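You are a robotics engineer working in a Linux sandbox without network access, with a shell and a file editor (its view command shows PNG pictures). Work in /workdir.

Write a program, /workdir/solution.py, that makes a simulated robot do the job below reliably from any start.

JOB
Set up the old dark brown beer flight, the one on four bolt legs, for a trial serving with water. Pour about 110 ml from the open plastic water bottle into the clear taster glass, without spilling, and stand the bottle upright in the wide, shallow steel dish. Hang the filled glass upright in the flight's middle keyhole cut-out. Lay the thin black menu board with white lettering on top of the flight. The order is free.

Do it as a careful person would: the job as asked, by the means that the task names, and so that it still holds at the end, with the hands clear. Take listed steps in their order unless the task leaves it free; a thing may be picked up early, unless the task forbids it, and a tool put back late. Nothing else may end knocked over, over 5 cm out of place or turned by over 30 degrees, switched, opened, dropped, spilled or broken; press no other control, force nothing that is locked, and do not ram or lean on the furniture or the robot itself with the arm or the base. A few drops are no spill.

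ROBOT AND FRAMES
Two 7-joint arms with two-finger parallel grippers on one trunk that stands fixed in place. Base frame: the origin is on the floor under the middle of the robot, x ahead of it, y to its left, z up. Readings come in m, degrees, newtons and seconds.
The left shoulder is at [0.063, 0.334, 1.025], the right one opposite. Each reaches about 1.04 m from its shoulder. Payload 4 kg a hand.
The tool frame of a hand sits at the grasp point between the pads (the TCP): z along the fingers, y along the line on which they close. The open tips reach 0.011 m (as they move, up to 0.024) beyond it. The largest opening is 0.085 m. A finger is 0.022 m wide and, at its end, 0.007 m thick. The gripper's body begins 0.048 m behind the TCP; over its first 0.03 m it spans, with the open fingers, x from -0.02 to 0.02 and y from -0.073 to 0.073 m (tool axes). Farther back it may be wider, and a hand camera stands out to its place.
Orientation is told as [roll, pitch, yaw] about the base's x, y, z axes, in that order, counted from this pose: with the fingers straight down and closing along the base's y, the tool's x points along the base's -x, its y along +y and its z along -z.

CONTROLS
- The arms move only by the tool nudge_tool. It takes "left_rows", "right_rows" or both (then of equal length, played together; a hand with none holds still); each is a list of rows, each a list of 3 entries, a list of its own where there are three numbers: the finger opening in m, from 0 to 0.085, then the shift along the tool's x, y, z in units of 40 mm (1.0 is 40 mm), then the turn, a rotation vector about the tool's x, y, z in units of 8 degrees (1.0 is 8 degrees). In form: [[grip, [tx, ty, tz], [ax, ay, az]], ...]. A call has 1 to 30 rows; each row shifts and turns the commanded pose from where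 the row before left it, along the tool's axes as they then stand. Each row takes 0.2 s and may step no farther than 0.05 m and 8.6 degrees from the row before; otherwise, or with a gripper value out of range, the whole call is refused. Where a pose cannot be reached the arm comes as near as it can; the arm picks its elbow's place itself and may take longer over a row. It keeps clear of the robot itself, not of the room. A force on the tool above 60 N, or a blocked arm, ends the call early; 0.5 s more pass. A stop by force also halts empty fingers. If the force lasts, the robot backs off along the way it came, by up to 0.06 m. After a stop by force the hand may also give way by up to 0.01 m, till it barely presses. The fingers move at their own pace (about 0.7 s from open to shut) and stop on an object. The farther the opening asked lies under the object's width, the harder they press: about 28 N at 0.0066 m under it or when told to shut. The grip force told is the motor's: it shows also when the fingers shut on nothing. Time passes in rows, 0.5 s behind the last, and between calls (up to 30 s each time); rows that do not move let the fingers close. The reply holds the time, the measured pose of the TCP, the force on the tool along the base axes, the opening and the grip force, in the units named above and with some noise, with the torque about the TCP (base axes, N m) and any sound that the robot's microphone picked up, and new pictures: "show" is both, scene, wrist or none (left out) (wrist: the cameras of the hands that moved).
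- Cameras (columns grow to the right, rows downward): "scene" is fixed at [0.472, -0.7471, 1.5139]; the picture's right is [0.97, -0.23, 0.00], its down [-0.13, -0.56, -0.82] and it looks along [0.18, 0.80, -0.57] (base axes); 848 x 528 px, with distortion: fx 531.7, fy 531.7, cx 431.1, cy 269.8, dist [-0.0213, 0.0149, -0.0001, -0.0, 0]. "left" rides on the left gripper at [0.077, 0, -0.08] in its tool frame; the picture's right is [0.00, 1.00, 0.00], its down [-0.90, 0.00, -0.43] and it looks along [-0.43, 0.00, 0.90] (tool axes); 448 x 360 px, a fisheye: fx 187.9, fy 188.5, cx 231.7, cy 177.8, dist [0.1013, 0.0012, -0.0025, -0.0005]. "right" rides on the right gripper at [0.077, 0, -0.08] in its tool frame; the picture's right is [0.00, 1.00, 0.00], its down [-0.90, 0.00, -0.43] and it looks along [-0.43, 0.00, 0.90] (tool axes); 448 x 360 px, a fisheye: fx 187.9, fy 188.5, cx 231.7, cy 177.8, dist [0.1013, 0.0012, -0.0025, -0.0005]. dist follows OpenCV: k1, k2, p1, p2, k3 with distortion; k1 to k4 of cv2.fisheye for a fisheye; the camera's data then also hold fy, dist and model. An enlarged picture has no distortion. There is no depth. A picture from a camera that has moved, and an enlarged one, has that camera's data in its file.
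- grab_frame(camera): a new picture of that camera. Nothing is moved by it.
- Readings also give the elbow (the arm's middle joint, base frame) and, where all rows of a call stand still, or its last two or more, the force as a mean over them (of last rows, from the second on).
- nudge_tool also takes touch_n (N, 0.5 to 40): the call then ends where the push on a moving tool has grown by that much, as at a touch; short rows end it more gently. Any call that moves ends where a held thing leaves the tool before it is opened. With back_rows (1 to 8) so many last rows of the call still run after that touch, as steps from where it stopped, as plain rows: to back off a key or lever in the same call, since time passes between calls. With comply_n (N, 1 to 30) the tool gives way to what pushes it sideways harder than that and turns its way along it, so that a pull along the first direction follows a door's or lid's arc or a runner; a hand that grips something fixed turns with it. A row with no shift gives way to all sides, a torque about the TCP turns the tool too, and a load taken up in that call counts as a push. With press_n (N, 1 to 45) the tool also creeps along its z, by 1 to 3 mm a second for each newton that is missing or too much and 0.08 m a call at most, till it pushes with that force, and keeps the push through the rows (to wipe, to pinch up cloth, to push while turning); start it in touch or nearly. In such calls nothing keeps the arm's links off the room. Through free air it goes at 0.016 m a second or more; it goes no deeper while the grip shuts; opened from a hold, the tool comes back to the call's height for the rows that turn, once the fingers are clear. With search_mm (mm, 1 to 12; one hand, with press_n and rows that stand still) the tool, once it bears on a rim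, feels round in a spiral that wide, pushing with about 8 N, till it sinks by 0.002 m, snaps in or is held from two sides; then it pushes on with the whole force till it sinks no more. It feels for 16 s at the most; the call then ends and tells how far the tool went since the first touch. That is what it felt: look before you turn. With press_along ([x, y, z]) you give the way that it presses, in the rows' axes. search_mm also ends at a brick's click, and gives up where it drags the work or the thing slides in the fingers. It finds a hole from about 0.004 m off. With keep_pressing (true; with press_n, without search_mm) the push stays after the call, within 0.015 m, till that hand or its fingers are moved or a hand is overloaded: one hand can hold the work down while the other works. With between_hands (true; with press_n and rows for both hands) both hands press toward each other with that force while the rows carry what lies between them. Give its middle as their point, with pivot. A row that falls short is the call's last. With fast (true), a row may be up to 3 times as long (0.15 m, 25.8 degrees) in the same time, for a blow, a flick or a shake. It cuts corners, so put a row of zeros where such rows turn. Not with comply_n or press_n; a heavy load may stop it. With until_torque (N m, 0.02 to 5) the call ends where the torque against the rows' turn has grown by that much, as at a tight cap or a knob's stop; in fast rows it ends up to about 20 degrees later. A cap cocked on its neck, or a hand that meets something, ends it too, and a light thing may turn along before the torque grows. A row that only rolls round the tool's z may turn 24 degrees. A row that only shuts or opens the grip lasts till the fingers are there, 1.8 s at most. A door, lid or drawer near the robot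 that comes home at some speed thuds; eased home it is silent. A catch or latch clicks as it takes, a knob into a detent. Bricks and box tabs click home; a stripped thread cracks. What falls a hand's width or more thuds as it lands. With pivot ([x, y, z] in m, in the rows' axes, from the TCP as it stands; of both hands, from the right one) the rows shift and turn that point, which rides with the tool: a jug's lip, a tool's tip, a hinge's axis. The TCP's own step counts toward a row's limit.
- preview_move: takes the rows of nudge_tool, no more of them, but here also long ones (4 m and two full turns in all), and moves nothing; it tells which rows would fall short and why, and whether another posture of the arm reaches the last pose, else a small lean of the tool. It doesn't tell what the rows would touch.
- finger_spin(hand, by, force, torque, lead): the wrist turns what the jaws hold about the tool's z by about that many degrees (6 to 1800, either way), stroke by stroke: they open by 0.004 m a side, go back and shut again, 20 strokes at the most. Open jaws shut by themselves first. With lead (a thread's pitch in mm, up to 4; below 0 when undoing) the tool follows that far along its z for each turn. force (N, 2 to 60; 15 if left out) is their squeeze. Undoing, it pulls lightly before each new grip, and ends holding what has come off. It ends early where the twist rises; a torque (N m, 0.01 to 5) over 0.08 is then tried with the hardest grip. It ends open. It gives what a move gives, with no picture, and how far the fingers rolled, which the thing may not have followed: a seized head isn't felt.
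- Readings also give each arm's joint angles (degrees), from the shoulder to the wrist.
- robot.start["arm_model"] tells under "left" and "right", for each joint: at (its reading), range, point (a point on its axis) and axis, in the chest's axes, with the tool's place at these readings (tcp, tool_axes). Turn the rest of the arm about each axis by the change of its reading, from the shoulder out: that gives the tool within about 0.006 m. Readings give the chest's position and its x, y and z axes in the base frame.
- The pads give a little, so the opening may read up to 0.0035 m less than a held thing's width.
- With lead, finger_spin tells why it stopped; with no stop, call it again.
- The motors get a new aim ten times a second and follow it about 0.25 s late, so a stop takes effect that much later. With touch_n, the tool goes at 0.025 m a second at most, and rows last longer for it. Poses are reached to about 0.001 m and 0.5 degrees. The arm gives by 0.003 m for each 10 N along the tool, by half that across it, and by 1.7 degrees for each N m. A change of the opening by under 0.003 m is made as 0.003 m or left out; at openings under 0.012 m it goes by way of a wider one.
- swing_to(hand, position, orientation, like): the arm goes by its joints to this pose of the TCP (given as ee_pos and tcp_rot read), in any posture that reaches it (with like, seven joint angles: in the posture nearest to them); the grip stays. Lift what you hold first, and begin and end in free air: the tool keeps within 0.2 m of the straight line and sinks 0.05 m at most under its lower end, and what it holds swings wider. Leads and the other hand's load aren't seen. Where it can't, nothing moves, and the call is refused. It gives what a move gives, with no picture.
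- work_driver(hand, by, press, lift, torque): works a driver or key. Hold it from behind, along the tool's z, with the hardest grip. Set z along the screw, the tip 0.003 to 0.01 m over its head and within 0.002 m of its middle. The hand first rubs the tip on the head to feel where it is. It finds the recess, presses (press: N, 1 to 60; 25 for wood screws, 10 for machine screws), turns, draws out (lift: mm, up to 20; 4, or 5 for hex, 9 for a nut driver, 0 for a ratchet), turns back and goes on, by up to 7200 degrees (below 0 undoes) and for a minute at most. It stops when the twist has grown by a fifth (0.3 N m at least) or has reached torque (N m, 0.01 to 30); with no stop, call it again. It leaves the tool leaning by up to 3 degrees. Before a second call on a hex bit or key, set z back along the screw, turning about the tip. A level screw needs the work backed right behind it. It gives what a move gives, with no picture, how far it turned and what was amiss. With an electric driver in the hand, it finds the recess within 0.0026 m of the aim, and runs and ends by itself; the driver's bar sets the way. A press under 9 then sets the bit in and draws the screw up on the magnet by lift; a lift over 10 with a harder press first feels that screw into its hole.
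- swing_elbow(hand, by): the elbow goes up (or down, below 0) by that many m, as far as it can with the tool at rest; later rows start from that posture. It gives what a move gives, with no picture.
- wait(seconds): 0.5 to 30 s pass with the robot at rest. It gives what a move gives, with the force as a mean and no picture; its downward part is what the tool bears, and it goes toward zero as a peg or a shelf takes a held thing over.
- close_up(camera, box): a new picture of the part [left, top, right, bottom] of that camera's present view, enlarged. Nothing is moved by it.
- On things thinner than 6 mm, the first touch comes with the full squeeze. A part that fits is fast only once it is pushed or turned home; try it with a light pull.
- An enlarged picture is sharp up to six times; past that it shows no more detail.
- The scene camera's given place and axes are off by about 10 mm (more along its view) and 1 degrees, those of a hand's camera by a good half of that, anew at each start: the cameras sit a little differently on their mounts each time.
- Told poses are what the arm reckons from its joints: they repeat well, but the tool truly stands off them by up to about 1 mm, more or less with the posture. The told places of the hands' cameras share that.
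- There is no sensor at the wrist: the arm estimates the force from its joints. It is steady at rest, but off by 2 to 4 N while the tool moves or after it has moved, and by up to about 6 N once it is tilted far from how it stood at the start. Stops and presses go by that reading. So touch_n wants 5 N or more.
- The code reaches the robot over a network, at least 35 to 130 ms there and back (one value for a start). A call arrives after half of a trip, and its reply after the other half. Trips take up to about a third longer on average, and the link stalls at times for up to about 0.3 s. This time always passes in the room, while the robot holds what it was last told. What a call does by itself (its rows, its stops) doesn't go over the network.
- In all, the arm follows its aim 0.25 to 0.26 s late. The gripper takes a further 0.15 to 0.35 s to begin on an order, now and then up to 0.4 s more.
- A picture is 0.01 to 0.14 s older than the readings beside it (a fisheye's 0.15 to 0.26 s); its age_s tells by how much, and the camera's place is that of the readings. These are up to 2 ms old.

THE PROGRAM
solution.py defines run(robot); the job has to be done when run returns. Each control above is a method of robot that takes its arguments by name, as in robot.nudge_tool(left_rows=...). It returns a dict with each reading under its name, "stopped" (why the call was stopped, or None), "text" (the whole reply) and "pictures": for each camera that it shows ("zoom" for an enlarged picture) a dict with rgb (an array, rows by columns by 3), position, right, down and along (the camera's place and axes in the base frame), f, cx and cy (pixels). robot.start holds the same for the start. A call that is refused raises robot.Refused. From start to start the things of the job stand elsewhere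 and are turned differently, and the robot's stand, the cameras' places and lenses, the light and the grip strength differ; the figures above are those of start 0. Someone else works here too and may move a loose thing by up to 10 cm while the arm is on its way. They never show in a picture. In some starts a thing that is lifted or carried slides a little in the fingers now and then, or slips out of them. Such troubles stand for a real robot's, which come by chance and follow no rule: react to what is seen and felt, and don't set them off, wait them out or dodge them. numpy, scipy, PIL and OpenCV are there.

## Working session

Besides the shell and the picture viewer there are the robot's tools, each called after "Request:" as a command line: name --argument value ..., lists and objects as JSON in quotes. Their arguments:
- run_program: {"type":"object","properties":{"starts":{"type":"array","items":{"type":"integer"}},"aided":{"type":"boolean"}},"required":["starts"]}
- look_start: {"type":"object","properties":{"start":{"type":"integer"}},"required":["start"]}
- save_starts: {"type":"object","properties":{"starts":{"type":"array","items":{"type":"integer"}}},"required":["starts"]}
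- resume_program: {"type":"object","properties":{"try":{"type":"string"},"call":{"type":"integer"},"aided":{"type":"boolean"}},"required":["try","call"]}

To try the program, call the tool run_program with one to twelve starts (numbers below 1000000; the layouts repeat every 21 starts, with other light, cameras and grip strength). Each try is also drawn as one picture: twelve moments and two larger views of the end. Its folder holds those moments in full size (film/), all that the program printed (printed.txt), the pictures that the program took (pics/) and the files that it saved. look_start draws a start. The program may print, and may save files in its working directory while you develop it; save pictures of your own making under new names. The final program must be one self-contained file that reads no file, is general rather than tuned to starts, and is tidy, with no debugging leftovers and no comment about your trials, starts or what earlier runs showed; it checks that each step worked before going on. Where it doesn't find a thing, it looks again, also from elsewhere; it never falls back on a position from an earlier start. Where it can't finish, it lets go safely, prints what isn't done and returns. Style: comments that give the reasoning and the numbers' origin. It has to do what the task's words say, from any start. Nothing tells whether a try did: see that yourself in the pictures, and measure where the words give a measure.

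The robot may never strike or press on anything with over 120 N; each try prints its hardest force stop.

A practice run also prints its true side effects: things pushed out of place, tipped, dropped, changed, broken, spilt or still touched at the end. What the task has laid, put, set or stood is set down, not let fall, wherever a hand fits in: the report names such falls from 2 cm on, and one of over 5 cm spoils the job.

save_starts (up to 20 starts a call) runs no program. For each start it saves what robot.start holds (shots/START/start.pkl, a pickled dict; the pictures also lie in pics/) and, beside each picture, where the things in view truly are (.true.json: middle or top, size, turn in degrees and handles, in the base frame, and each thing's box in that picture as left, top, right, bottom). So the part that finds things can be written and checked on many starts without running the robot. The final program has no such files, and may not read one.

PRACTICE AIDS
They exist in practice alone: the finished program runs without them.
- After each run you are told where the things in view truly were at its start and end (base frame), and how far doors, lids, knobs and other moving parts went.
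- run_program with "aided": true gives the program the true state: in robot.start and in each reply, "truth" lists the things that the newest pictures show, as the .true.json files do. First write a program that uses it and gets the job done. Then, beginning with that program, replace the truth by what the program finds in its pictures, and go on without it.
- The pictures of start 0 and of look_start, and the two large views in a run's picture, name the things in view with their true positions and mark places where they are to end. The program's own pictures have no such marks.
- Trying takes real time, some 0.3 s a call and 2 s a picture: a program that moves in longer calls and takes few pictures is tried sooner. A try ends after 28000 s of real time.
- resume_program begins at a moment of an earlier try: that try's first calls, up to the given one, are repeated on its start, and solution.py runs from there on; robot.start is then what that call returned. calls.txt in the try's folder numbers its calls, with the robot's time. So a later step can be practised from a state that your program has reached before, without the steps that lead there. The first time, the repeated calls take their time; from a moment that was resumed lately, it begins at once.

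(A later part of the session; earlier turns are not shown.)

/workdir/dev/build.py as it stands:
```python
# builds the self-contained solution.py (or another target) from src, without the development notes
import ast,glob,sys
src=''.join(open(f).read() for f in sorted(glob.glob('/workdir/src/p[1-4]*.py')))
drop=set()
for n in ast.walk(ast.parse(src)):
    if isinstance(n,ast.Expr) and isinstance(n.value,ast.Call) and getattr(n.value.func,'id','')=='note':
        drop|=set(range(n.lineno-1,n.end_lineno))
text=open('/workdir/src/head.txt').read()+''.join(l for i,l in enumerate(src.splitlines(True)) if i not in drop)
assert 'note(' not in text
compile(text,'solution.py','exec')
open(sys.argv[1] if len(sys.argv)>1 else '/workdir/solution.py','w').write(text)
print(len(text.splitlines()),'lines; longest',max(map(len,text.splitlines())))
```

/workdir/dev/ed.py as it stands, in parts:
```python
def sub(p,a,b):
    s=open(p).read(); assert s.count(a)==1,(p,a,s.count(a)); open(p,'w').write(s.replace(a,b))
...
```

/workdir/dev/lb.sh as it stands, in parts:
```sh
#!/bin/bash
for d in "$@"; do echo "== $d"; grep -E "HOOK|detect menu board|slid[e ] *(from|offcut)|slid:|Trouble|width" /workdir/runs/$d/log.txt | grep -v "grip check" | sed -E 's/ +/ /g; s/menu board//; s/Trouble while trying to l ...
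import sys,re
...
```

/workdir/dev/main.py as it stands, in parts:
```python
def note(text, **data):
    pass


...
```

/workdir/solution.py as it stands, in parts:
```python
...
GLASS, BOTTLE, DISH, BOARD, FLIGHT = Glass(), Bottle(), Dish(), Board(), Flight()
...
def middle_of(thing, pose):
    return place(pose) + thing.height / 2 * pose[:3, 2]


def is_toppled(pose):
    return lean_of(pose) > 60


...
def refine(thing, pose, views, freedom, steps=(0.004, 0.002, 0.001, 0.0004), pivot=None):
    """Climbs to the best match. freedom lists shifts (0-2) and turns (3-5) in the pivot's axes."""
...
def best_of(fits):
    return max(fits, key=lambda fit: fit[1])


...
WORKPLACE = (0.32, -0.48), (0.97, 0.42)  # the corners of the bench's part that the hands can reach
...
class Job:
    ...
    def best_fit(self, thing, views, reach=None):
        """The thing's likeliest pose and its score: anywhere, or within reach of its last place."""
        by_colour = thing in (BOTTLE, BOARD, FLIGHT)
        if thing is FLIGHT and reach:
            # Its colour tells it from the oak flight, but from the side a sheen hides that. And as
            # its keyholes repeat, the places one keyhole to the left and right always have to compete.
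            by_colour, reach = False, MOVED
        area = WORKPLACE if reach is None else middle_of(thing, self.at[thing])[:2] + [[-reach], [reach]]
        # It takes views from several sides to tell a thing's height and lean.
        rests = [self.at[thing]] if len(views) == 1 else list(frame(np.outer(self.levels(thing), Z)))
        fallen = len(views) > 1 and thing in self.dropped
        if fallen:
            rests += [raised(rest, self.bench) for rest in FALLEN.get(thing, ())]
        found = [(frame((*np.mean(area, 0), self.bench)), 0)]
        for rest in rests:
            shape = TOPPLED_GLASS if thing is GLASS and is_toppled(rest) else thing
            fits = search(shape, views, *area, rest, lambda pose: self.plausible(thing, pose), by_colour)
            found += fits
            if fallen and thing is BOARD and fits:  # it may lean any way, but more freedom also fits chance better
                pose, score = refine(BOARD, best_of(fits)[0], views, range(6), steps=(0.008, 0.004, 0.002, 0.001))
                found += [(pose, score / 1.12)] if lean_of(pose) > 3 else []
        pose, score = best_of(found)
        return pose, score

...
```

View /workdir/runs/049_start3/film.png

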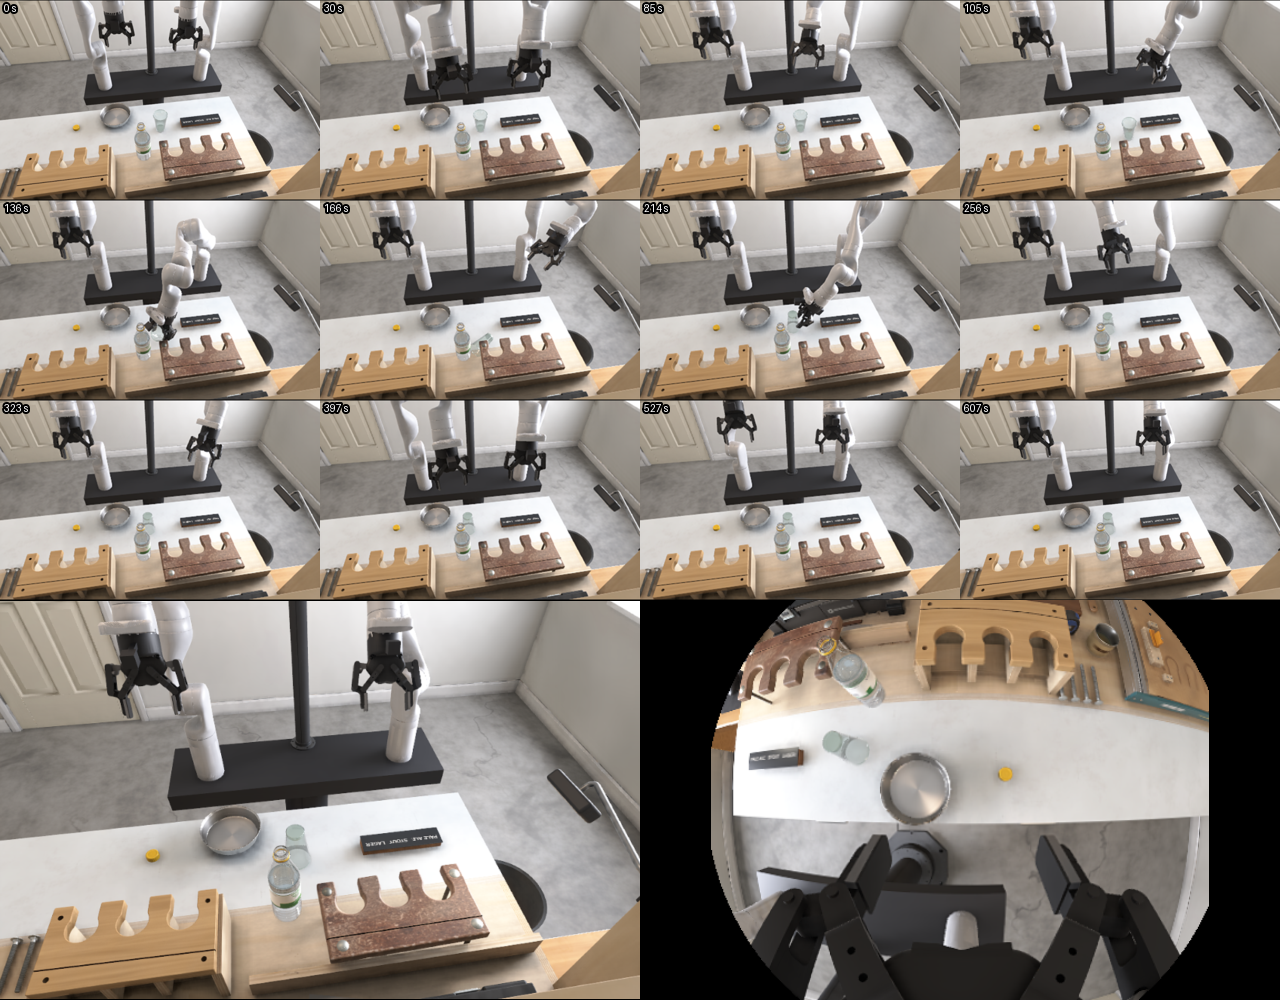

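```bash
cd /workdir; sed -n 1,72p src/p3_motion.py; sed -n 116,320p src/p3_motion.py
```

```text
# --------------------------------------------------------------------------
# Room to move. What moves is a set of spheres (x, y, z, radius); what stands
# is a set of upright blocks (x, y, yaw, half x, half y, corner radius, foot, top).
# --------------------------------------------------------------------------

def block(pose, half, foot, top, radius=0.0, middle=(0, 0)):
    x, y, z = apply(pose, np.array([[*middle, 0.0]]))[0]
    return np.array([x, y, np.arctan2(pose[1, 0], pose[0, 0]), *half, radius, z + foot, z + top])


def blocks_around(spheres):
    x, y, z, r = np.reshape(spheres, (-1, 4)).T
    return np.c_[x, y, 0 * x, 0 * x, 0 * x, r, z - r, z + r]


def carried(pose, spheres):
    points = apply(pose, spheres[:, :3])
    return np.concatenate([points, np.broadcast_to(spheres[:, 3:], points.shape[:-1] + (1,))], -1)


def clearance(spheres, blocks):
    """For sets of spheres (n, m, 4): the least distance (n, len(blocks)) to each block."""
    x, y, z, radius = np.moveaxis(spheres.astype(np.float32), -1, 0)[..., None]
    bx, by, yaw, half_x, half_y, corner, foot, top = np.asarray(blocks, np.float32).T
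    dx, dy, cos, sin = x - bx, y - by, np.cos(yaw), np.sin(yaw)
    u, v = np.maximum(abs(dx * cos + dy * sin) - half_x, 0), np.maximum(abs(dy * cos - dx * sin) - half_y, 0)
    level, plumb = np.maximum(np.sqrt(u * u + v * v) - corner, 0), np.maximum(np.maximum(foot - z, z - top), 0)
    return (np.sqrt(level * level + plumb * plumb) - radius).min(-2)


def crowding(room):
    """The cost of passing close: none from 25 mm on, and no way at all under 2 mm."""
    nearest = np.sort(room, -1)[..., :3]
    cost = ((np.maximum(0.025 - nearest, 0) / 0.008) ** 2).sum(-1)
    return np.where(nearest[..., 0] < 0.002, np.inf, cost)


OPEN = 0.085


def fingertip(opening):
    """How far the tips reach past the TCP: 0.011 m when open, 0.024 shut, on a link 0.057 long."""
    return np.sqrt(0.057 ** 2 - (opening / 2 - 0.005) ** 2) - 0.032


def hand_spheres(opening):
    y, tip = opening / 2, fingertip(opening)
    finger = np.array([(-0.006, y + 0.004, tip - 0.005, 0.005), (0.006, y + 0.004, tip - 0.005, 0.005),
                       (0, y + 0.006, -0.006, 0.012), (0, y + 0.011, -0.032, 0.016),
                       (0, y / 2 + 0.031, -0.063, 0.021), (0.06, 0.02, -0.155, 0.03)])
    body = [(0, 0, -0.068, 0.022), (0, 0, -0.105, 0.043), (-0.038, 0, -0.11, 0.026), (-0.038, 0, -0.135, 0.026),
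            (0.083, 0, -0.093, 0.027), (0, 0, -0.15, 0.047), (0, 0, -0.2, 0.047), (0, 0, -0.25, 0.05)]
    return np.r_[finger, finger * [1, -1, 1, 1], body]


def skin(thing):
    """Points on a thing's surface, as spheres without a radius."""
    if thing is BOARD:
        points = thing.rim[::2, 0]
    else:
        heights = np.linspace(0, thing.height, 2 + int(thing.height / 0.03))[:, None]
        points = circle(thing.radius(heights), heights, np.arange(0, 360, 45)).reshape(-1, 3)
    return np.c_[points, np.zeros(len(points))]


# --------------------------------------------------------------------------
# An arm with its hand and camera
# --------------------------------------------------------------------------

class Arm:
    def call(self, control, **arguments):
        try:
            reply = getattr(self.robot, control)(**arguments)
        except self.robot.Refused as refusal:
            raise Trouble(f"{control} was refused: {refusal}")
        self.readings.update(reply)
        self.slipped |= "left the tool" in str(reply.get("stopped"))
        return reply

    # ---- the arm's model, for many postures at once

    def forward(self, joints):
        """Tool poses, and the joints' points and axes."""
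        pose, points, axes = np.eye(4), [], []
        for angle, point, axis in zip(np.radians(joints - self.zero).T, self.points, self.axes):
            cross, angle = np.cross(np.eye(3), axis), angle[:, None, None]
            spin = np.eye(3) + np.sin(angle) * cross + (1 - np.cos(angle)) * (cross @ cross)
            pose = pose @ frame(point - spin @ point, spin)
            points.append(pose[:, :3, :3] @ point + place(pose))
            axes.append(pose[:, :3, :3] @ axis)
        return pose @ self.tool, np.stack(points, 1), np.stack(axes, 1)

    def solve(self, joints, goals, rounds=3, elbow_up=False):
        """The least joint motion to the goals, which is how the arm follows rows; and the miss (m)."""
        for left in range(rounds, -1, -1):
            pose, points, axes = self.forward(joints)
            twist = rotation_vector(goals[:, :3, :3] @ np.swapaxes(pose[:, :3, :3], 1, 2))
            miss = np.c_[place(goals) - place(pose), 0.3 * twist]  # 0.3 m: the hand's length
            if left == 0:
                return joints, np.linalg.norm(miss, axis=1)
            rates = np.concatenate([np.cross(axes, place(pose)[:, None] - points), 0.3 * axes], 2)
            wish = np.zeros_like(joints)
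            if elbow_up and left > 4:
                wish[:, 2] = -0.5 * np.radians(joints[:, 2])
                miss -= np.einsum("nji,nj->ni", rates, wish)
            effort = np.linalg.solve(np.swapaxes(rates, 1, 2) @ rates + 1e-4 * np.eye(6), miss[..., None])
            step = np.degrees(wish + (rates @ effort)[..., 0])
            step *= 20 / np.maximum(abs(step).max(1, keepdims=True), 20)
            joints = np.clip(joints + step, *self.limits)

    def link_spheres(self, joints):
        points = self.forward(joints)[1]
        shoulder, elbow, wrist = points[:, 1:2], points[:, 3:4], points[:, 5:6]
        shares = np.linspace(0, 1, 5)[:, None]
        centres = np.concatenate([shoulder + shares[:4] * (elbow - shoulder), elbow + shares * (wrist - elbow)], 1)
        return np.concatenate([centres, np.full(centres.shape[:2] + (1,), 0.058)], 2)

    def body(self):
        """The hand and what it holds, as spheres in the tool's frame."""
        if self.thing is None:
            return hand_spheres(max(self.width, self.opening))
        return np.r_[hand_spheres(self.width), carried(inverse(self.grip), skin(self.thing))]

    def blocks(self, poses=None, joints=None):
        """The room this arm takes up, now or at the given poses."""
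        poses, joints = (self.pose[None], self.joints[None]) if poses is None else (poses, joints)
        spheres = hand_spheres(self.width)
        if self.thing in (BOTTLE, GLASS):
            heights = np.arange(0.02, self.thing.height, 0.04)
            core = np.c_[0 * heights, 0 * heights, heights, self.thing.radius(heights)]
            spheres = np.r_[spheres, carried(inverse(self.grip), core)]
        return blocks_around(np.concatenate([carried(poses, spheres), self.link_spheres(joints)], 1))

    # ---- choosing between routes

    def strain(self, joints):
        """The cost of postures near a joint's limit, or with the wrist straight, where it may whip round."""
        spare = np.minimum(joints - self.limits[0], self.limits[1] - joints).min(1)
        return (np.maximum(14 - spare, 0) / 4) ** 2 + (np.maximum(16 - abs(joints[:, 5]), 0) / 5) ** 2

    def rate_swing(self, goals, blocks, start=None):
        """For each goal the best posture with the elbow up, and the cost of swinging there."""
        start = np.broadcast_to(self.joints if start is None else start, (len(goals), 7))
        wrists = (0, 50), (0, -40), (-70, 50), (70, 50)
        seeds = [start] + [np.tile([0.0, 10, 0, 90, roll, bend, -40 - roll], (len(goals), 1)) for roll, bend in wrists]
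        ends, costs = [], []
        for seed in seeds:
            end, miss = self.solve(seed, goals, rounds=24, elbow_up=True)
            cost = np.where(miss < 0.002, self.strain(end), np.inf)
            cost += ((end - start) ** 2).sum(1) / 200 ** 2 + (end[:, 4] / 130) ** 2
            cost += (np.minimum(end[:, 1], 0) / 25) ** 2 + (end[:, 2] / 25) ** 2  # elbow behind or aside
            room = np.inf
            for joints in np.linspace(start, end, 13)[1:]:
                spheres = np.concatenate([carried(self.forward(joints)[0], self.body()), self.link_spheres(joints)], 1)
                room = np.minimum(room, clearance(spheres, blocks))
            ends.append(end)
            costs.append(cost + crowding(room))
        shunned = sum(8.0 * (gap(goals, goal)[0] < 0.05) for goal in self.failed_swings)
        return np.array(ends)[np.argmin(costs, 0), np.arange(len(goals))], np.min(costs, 0) + shunned

    def rate_route(self, legs, cost, poses=None, joints=None):
        """Adds to each candidate's cost that of its legs: (goals, moving spheres, blocks).

        Also gives, for each leg, the tool's poses and the joint angles along it.
        """
        cost = np.array(cost, float)
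        poses = np.broadcast_to(self.aim if poses is None else poses, (len(cost), 4, 4))
        joints = np.array(np.broadcast_to(self.joints if joints is None else joints, (len(cost), 7)))
        strain, tight, tracks = np.zeros(len(cost)), np.zeros(len(cost)), []
        for goals, spheres, blocks in legs:
            goals, live = np.broadcast_to(goals, poses.shape), np.isfinite(cost + strain + tight)
            if not live.any():
                break
            distance, angle = gap(poses[live], goals[live])
            steps = 1 + int(max(distance.max() / 0.025, angle.max() / 9))
            ways, postures, room = blend(poses, goals, np.arange(1, steps + 1) / steps), [], np.inf
            for way in ways[:, live]:
                joints[live], miss = self.solve(joints[live], way)
                strain[live] = np.maximum(strain[live], np.where(miss < 0.003, self.strain(joints[live]), np.inf))
                moving = np.concatenate([carried(way, spheres), self.link_spheres(joints[live])], 1)
                room = np.minimum(room, clearance(moving, blocks))
                postures.append(joints.copy())
            tight[live] = np.maximum(tight[live], crowding(room))
            tracks.append((ways, np.array(postures)))
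            poses = goals
        return cost + strain + tight, tracks

    # ---- moving

    def rows(self, poses):
        rows = []
        for pose in poses:
            step = inverse(self.aim) @ pose
            spin = np.degrees(rotation_vector(step[:3, :3]))
            rows.append([self.opening, (place(step) / 0.04).tolist(), (spin / 8).tolist()])
            self.aim = pose
        return rows

    def follow(self, poses, **options):
        """Runs through the poses, 0.2 s to each. Gives the reason if the robot stopped early."""
        self.settled = False
        for start in range(0, len(poses), 30):
            rows = self.rows(poses[start:start + 30])
            stopped = self.call("nudge_tool", **{self.side + "_rows": rows}, **options)["stopped"]
            distance, angle = gap(self.pose, self.aim)
            if stopped or distance > 0.008 or angle > 4:
                self.aim = self.pose
                return stopped or f"it fell short by {distance:.3f} m and {angle:.0f} degrees"
        return None

    def trace(self, poses):
        stopped = self.follow(poses)
        if stopped:
            raise Trouble(f"the {self.side} arm stopped: {stopped}")

    def go(self, *goals, pace=None):
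        """Goes straight from goal to goal, easing in and out; pace is m and degrees a row at most."""
        stride, spin = pace or ((0.04, 8) if self.thing is None else (0.02, 5))
        poses = [self.aim]
        for goal in goals:
            distance, angle = gap(poses[-1], goal)
            count = 1 + int(1.5 * max(distance / stride, angle / spin))
            shares = np.arange(1, count + 1) / count
            poses += list(blend(poses[-1], goal, shares ** 2 * (3 - 2 * shares)))
        self.trace(poses[1:])

    def swing(self, goal, joints):
        """Turns all joints evenly into a posture.

        Past 0.2 m from the straight line or 0.05 m under it, swing_to would refuse or go
        another way than the one that was checked, so a wide arc is made in thirds.
        """
        postures = np.linspace(self.joints, joints, 7)
        tools = np.r_[self.forward(postures[:-1])[0], goal[None]]
        off = place(tools) - np.linspace(place(tools[0]), place(goal), 7)
        wide = np.linalg.norm(off, axis=1).max() > 0.17 or off[:, 2].min() < -0.04
        self.failed_swings.append(goal)  # until it has worked
        for stop in (2, 4, 6) if wide else (6,):
            angles = Rotation.from_matrix(tools[stop, :3, :3] @ FINGERS_DOWN).as_euler("xyz", degrees=True)
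            reply = self.call("swing_to", hand=self.side, position=place(tools[stop]).tolist(),
                              orientation=angles.tolist(), like=postures[stop].tolist())
            note('swing %s %d off %s' % (self.side, stop, (self.joints - postures[stop]).round()))
            self.aim, self.settled = tools[stop], False
            if reply["stopped"]:
                self.aim = self.pose
                raise Trouble(f"the {self.side} arm stopped in a swing: {reply['stopped']}")
        self.failed_swings.pop()

    def set_opening(self, opening):
        """The second and third row cover the gripper's late start, up to 0.75 s."""
        self.opening = opening
        if self.call("nudge_tool", **{self.side + "_rows": self.rows([self.aim] * 3)})["stopped"]:
            self.aim = self.pose

    # ---- looking

    def look(self, box=WIDE):
        if not self.settled:  # a picture is up to 0.26 s older than the camera's told place
            self.call("wait", seconds=0.5)
            self.settled = True
        reply = self.call("close_up", camera=self.side, box=[int(edge) for edge in box])
        return View(reply["pictures"]["zoom"], self.mount)

    def box_around(self, thing, pose, margin):
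        """The part of the fisheye picture that holds the thing, with a margin (m) all round."""
        sides = [(-half - margin, half + margin) for half in thing.half]
        points = apply(pose, combinations(*sides, (-margin / 2, thing.height + margin / 2)).T)
        x, y, z = apply(inverse(self.pose @ self.camera), points).T
        radius = np.hypot(x, y) + 1e-9
        angle = np.minimum(np.arctan2(radius, z), 1.0)  # farther out an enlargement is too stretched
        scale = self.lens["f"] * angle * (1 + self.lens["dist"][0] * angle ** 2) / radius
        pixels = np.c_[self.lens["cx"] + scale * x, self.lens["cy"] + scale * y]
        size = np.array(np.shape(self.lens["rgb"])[1::-1])
        low = np.clip(pixels.min(0) - 4, 0, size - 60)
        return (*low, *np.clip(pixels.max(0) + 4, low + 60, size))
```

```bash
cd /workdir; for f in runs/*/log.txt; do awk -v f=$f '/look for the glass/{look=1} /detect glass/{ if(look) print f": "$0; look=0}' $f; done | sed 's/runs\///; s/\/log.txt//' | cut -c1-150 | grep -v "at 0.90" | awk '{ if ($7+0>0.87) print }' | head -60; echo; echo upright; for f in runs/0[2-4]*/log.txt; do awk -v f=$f '/look for the glass/{look=1} /detect glass/{ if(look) print f": "$0; look=0}' $f; done | grep "tilt 0" | awk '{ if ($8+0<0.87) print $9}' | sort -n | tr '\n' ' '
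```

```text
upright
0.41 0.47 0.51 0.51 0.53 0.54 0.55 0.56 0.60 0.61 0.61 0.62 0.62 0.63 0.64 0.65 0.65 0.65 0.66 0.67 0.67 0.68 0.68 0.68 0.71 0.71 0.73 
```

```bash
cd /workdir; for f in runs/*/log.txt; do awk -v f=$f '/look for the glass/{look=1} /detect glass/{ if(look) print f": "$0; look=0}' $f; done | sed 's/runs\///; s/\/log.txt//' | grep -E "glass at 0\.8[78]" | cut -c1-150
```

```text
032_start10: c60 138.1 [8] detect glass at 0.880: 0.48 / 0.29 pos [ 0.6801 -0.0074  0.8801] err [-1.7  0.9 -0.8] tilt 84
032_start13: c62 150.4 [8] detect glass at 0.880: 0.57 / 0.25 pos [ 0.5469 -0.0675  0.8797] err [ 0.3  0.1 -1.2] tilt 84
032_start13: c108 240.8 [14] detect glass at 0.879: 0.44 / 0.37 pos [ 0.3302 -0.5913  0.8795] err [-274.4 -480.6   -1.4] tilt 84
032_start13: c156 339.4 [20] detect glass at 0.879: 0.39 / 0.29 pos [ 0.2926 -0.3638  0.8788] err [-357.  -297.2   -2.1] tilt 84
032_start13: c162 352.5 [21] detect glass at 0.879: 0.41 / 0.31 pos [ 0.2926 -0.3638  0.8788] err [-357.  -297.2   -2.1] tilt 84
032_start14: c58 133.8 [8] detect glass at 0.879: 0.57 / 0.23 pos [0.5973 0.1008 0.8793] err [-1.7  1.5 -1.6] tilt 83
032_start18: c58 129.8 [8] detect glass at 0.880: 0.51 / 0.20 pos [0.4602 0.1066 0.8799] err [-0.3  0.8 -1. ] tilt 83
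032_start5: c62 144.0 [8] detect glass at 0.881: 0.56 / 0.24 pos [ 0.5188 -0.1469  0.8811] err [-1.4  0.6  0.2] tilt 83
033_start13: c62 151.2 [8] detect glass at 0.880: 0.62 / 0.25 pos [ 0.556  -0.0677  0.8799] err [-0.1  0.2 -1. ] tilt 84
033_start14: c58 130.9 [8] detect glass at 0.879: 0.68 / 0.29 pos [0.5248 0.0504 0.8789] err [-1.5 -0.1 -2. ] tilt 83
033_start14: c85 180.7 [11] detect glass at 0.879: 0.69 / 0.31 pos [0.5389 0.0534 0.8789] err [-1.1  0.6 -2. ] tilt 83
033_start3: c58 129.1 [8] detect glass at 0.882: 0.65 / 0.29 pos [ 0.5789 -0.0317  0.8821] err [-2.6  1.3  1.2] tilt 83
033_start5: c82 174.8 [11] detect glass at 0.881: 0.57 / 0.24 pos [ 0.5177 -0.0048  0.8808] err [ 0.2  0.1 -0.1] tilt 83
033_start8: c60 136.9 [8] detect glass at 0.881: 0.40 / 0.24 pos [0.5152 0.0313 0.8812] err [ 0.8 -0.2  0.4] tilt 84
034_start10: c60 138.2 [8] detect glass at 0.879: 0.45 / 0.33 pos [ 0.6848 -0.0083  0.8793] err [ 1.2  0.3 -1.6] tilt 83
034_start14: c58 133.6 [8] detect glass at 0.880: 0.60 / 0.52 pos [0.527  0.0239 0.8801] err [-2.1  2.8 -0.8] tilt 83
034_start16: c60 138.7 [8] detect glass at 0.880: 0.56 / 0.25 pos [0.4895 0.1776 0.8801] err [ 0.7  0.  -0.8] tilt 83
034_start20: c56 126.1 [8] detect glass at 0.882: 0.49 / 0.29 pos [ 0.6011 -0.0134  0.8817] err [ 0.6 -1.4  0.8] tilt 83
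034_start3: c58 128.2 [8] detect glass at 0.882: 0.60 / 0.29 pos [0.5903 0.0093 0.8817] err [-0.7  0.8  0.8] tilt 83
034_start7: c58 134.8 [8] detect glass at 0.879: 0.68 / 0.29 pos [ 0.672  -0.1201  0.8794] err [ 1.  -0.7 -1.5] tilt 83
049_start146: c57 131.5 [8] detect glass at 0.881: 0.69 / 0.28 pos [ 0.6145 -0.0888  0.8805] err [-0.7 -2.1 -0.3] tilt 83
049_start17: c98 204.5 [12] detect glass at 0.881: 0.62 / 0.29 pos [ 0.4746 -0.1113  0.8812] err [ 1.  -0.3  0.4] tilt 83
049_start3: c80 166.6 [11] detect glass at 0.882: 0.48 / 0.40 pos [0.6254 0.0128 0.8819] err [-1.7  3.   1.1] tilt 84
049_start3: c142 295.1 [18] detect glass at 0.882: 0.34 / 0.29 pos [0.5516 0.1901 0.8819]
049_start3: c168 369.0 [22] detect glass at 0.882: 0.56 / 0.43 pos [0.9735 0.5579 0.8819]
049_start8: c60 137.3 [8] detect glass at 0.880: 0.45 / 0.23 pos [0.524  0.0275 0.8795] err [ 0.2  1.  -1.3] tilt 83
```

```bash
cd /workdir/dev; cat > e87.py <<'EOF'
from ed import *
sub(J,'''        area = WORKPLACE if reach is None else middle_of(thing, self.at[thing])[:2] + [[-reach], [reach]]
''','''        area = WORKPLACE
        if reach:
            area = np.clip(middle_of(thing, self.at[thing])[:2] + [[-reach], [reach]], *WORKPLACE)
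''')
sub(J,'''        pose, score = best_of(found)
''','''        # Clutter passes more easily for a glass on its side than for a standing one.
        pose, score = max(found, key=lambda fit: fit[1] / (1.2 if is_toppled(fit[0]) else 1))
''')
EOF
cat ed.py; python3 e87.py; grep -n "best_of" ../src/*.py; python3 build.py; awk 'length>120' ../solution.py | wc -l; wc -l ../solution.py; python3 -m pyflakes ../solution.py 2>&1 | head; diff cand_v5.py ../solution.py
```

```text
def sub(p,a,b):
    s=open(p).read(); assert s.count(a)==1,(p,a,s.count(a)); open(p,'w').write(s.replace(a,b))
def between(p,a,b,new):
    s=open(p).read(); i=s.index(a); j=s.index(b,i); open(p,'w').write(s[:i]+new+s[j:])
G,V,M,J=['/workdir/src/'+n for n in('p1_geometry.py','p2_vision.py','p3_motion.py','p4_job.py')]
../src/p2_vision.py:338:def best_of(fits):
../src/p4_job.py:193:                pose, score = refine(BOARD, best_of(fits)[0], views, range(6), steps=(0.008, 0.004, 0.002, 0.001))
1686 lines; longest 120
0
1686 ../solution.py
python3.13: No module named pyflakes
926c926
< # How a dropped thing may also come to rest: the glass on its side; the board with an edge or an end
---
> # How a fallen thing may come to rest: the glass on its side; the board with an edge or an end
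964c964
<         self.dropped = set()  # things that have slipped out of a hand
---
>         self.upset = set()    # things that have slipped out or left their place, and so may have fallen
1042c1042,1044
<         area = WORKPLACE if reach is None else middle_of(thing, self.at[thing])[:2] + [[-reach], [reach]]
---
>         area = WORKPLACE
>         if reach:
>             area = np.clip(middle_of(thing, self.at[thing])[:2] + [[-reach], [reach]], *WORKPLACE)
1045c1047
<         fallen = len(views) > 1 and thing in self.dropped
---
>         fallen = len(views) > 1 and thing in self.upset
1056c1058,1059
<         pose, score = best_of(found)
---
>         # Clutter passes more easily for a glass on its side than for a standing one.
>         pose, score = max(found, key=lambda fit: fit[1] / (1.2 if is_toppled(fit[0]) else 1))
1144a1148
>             self.upset.add(thing)
1204a1209
>         lift = 0.018 if thing is GLASS else 0  # keeps the tips over its rim till a look has shown where that is
1206c1211
<             arm.go(backed(self.at[thing] @ grips[best], back))
---
>             arm.go(raised(backed(self.at[thing] @ grips[best], back), lift))
1218a1224
>             self.upset.add(thing)
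1441c1447
<                 if BOARD in self.dropped and not self.is_on_offcut(self.at[BOARD]):
---
>                 if BOARD in self.upset and not self.is_on_offcut(self.at[BOARD]):
1619c1625
<                 self.dropped.add(arm.thing)
---
>                 self.upset.add(arm.thing)
```

```bash
cd /workdir/dev; cat > e88.py <<'EOF'
from ed import *
sub(V,'''def best_of(fits):
    return max(fits, key=lambda fit: fit[1])


''','')
sub(J,'''                pose, score = refine(BOARD, best_of(fits)[0], views, range(6), steps=(0.008, 0.004, 0.002, 0.001))
''','''                pose, _ = max(fits, key=lambda fit: fit[1])
                pose, score = refine(BOARD, pose, views, range(6), steps=(0.008, 0.004, 0.002, 0.001))
''')
EOF
python3 e88.py; python3 build.py; grep -c "note(" ../solution.py; grep -n "best_of" ../solution.py; cd /workdir; python3 -c "import solution; print('ok')"; cp solution.py dev/cand_v6.py; rm -rf dev/src_v6; cp -r src dev/src_v6
```

```text
1683 lines; longest 120
0
ok
```

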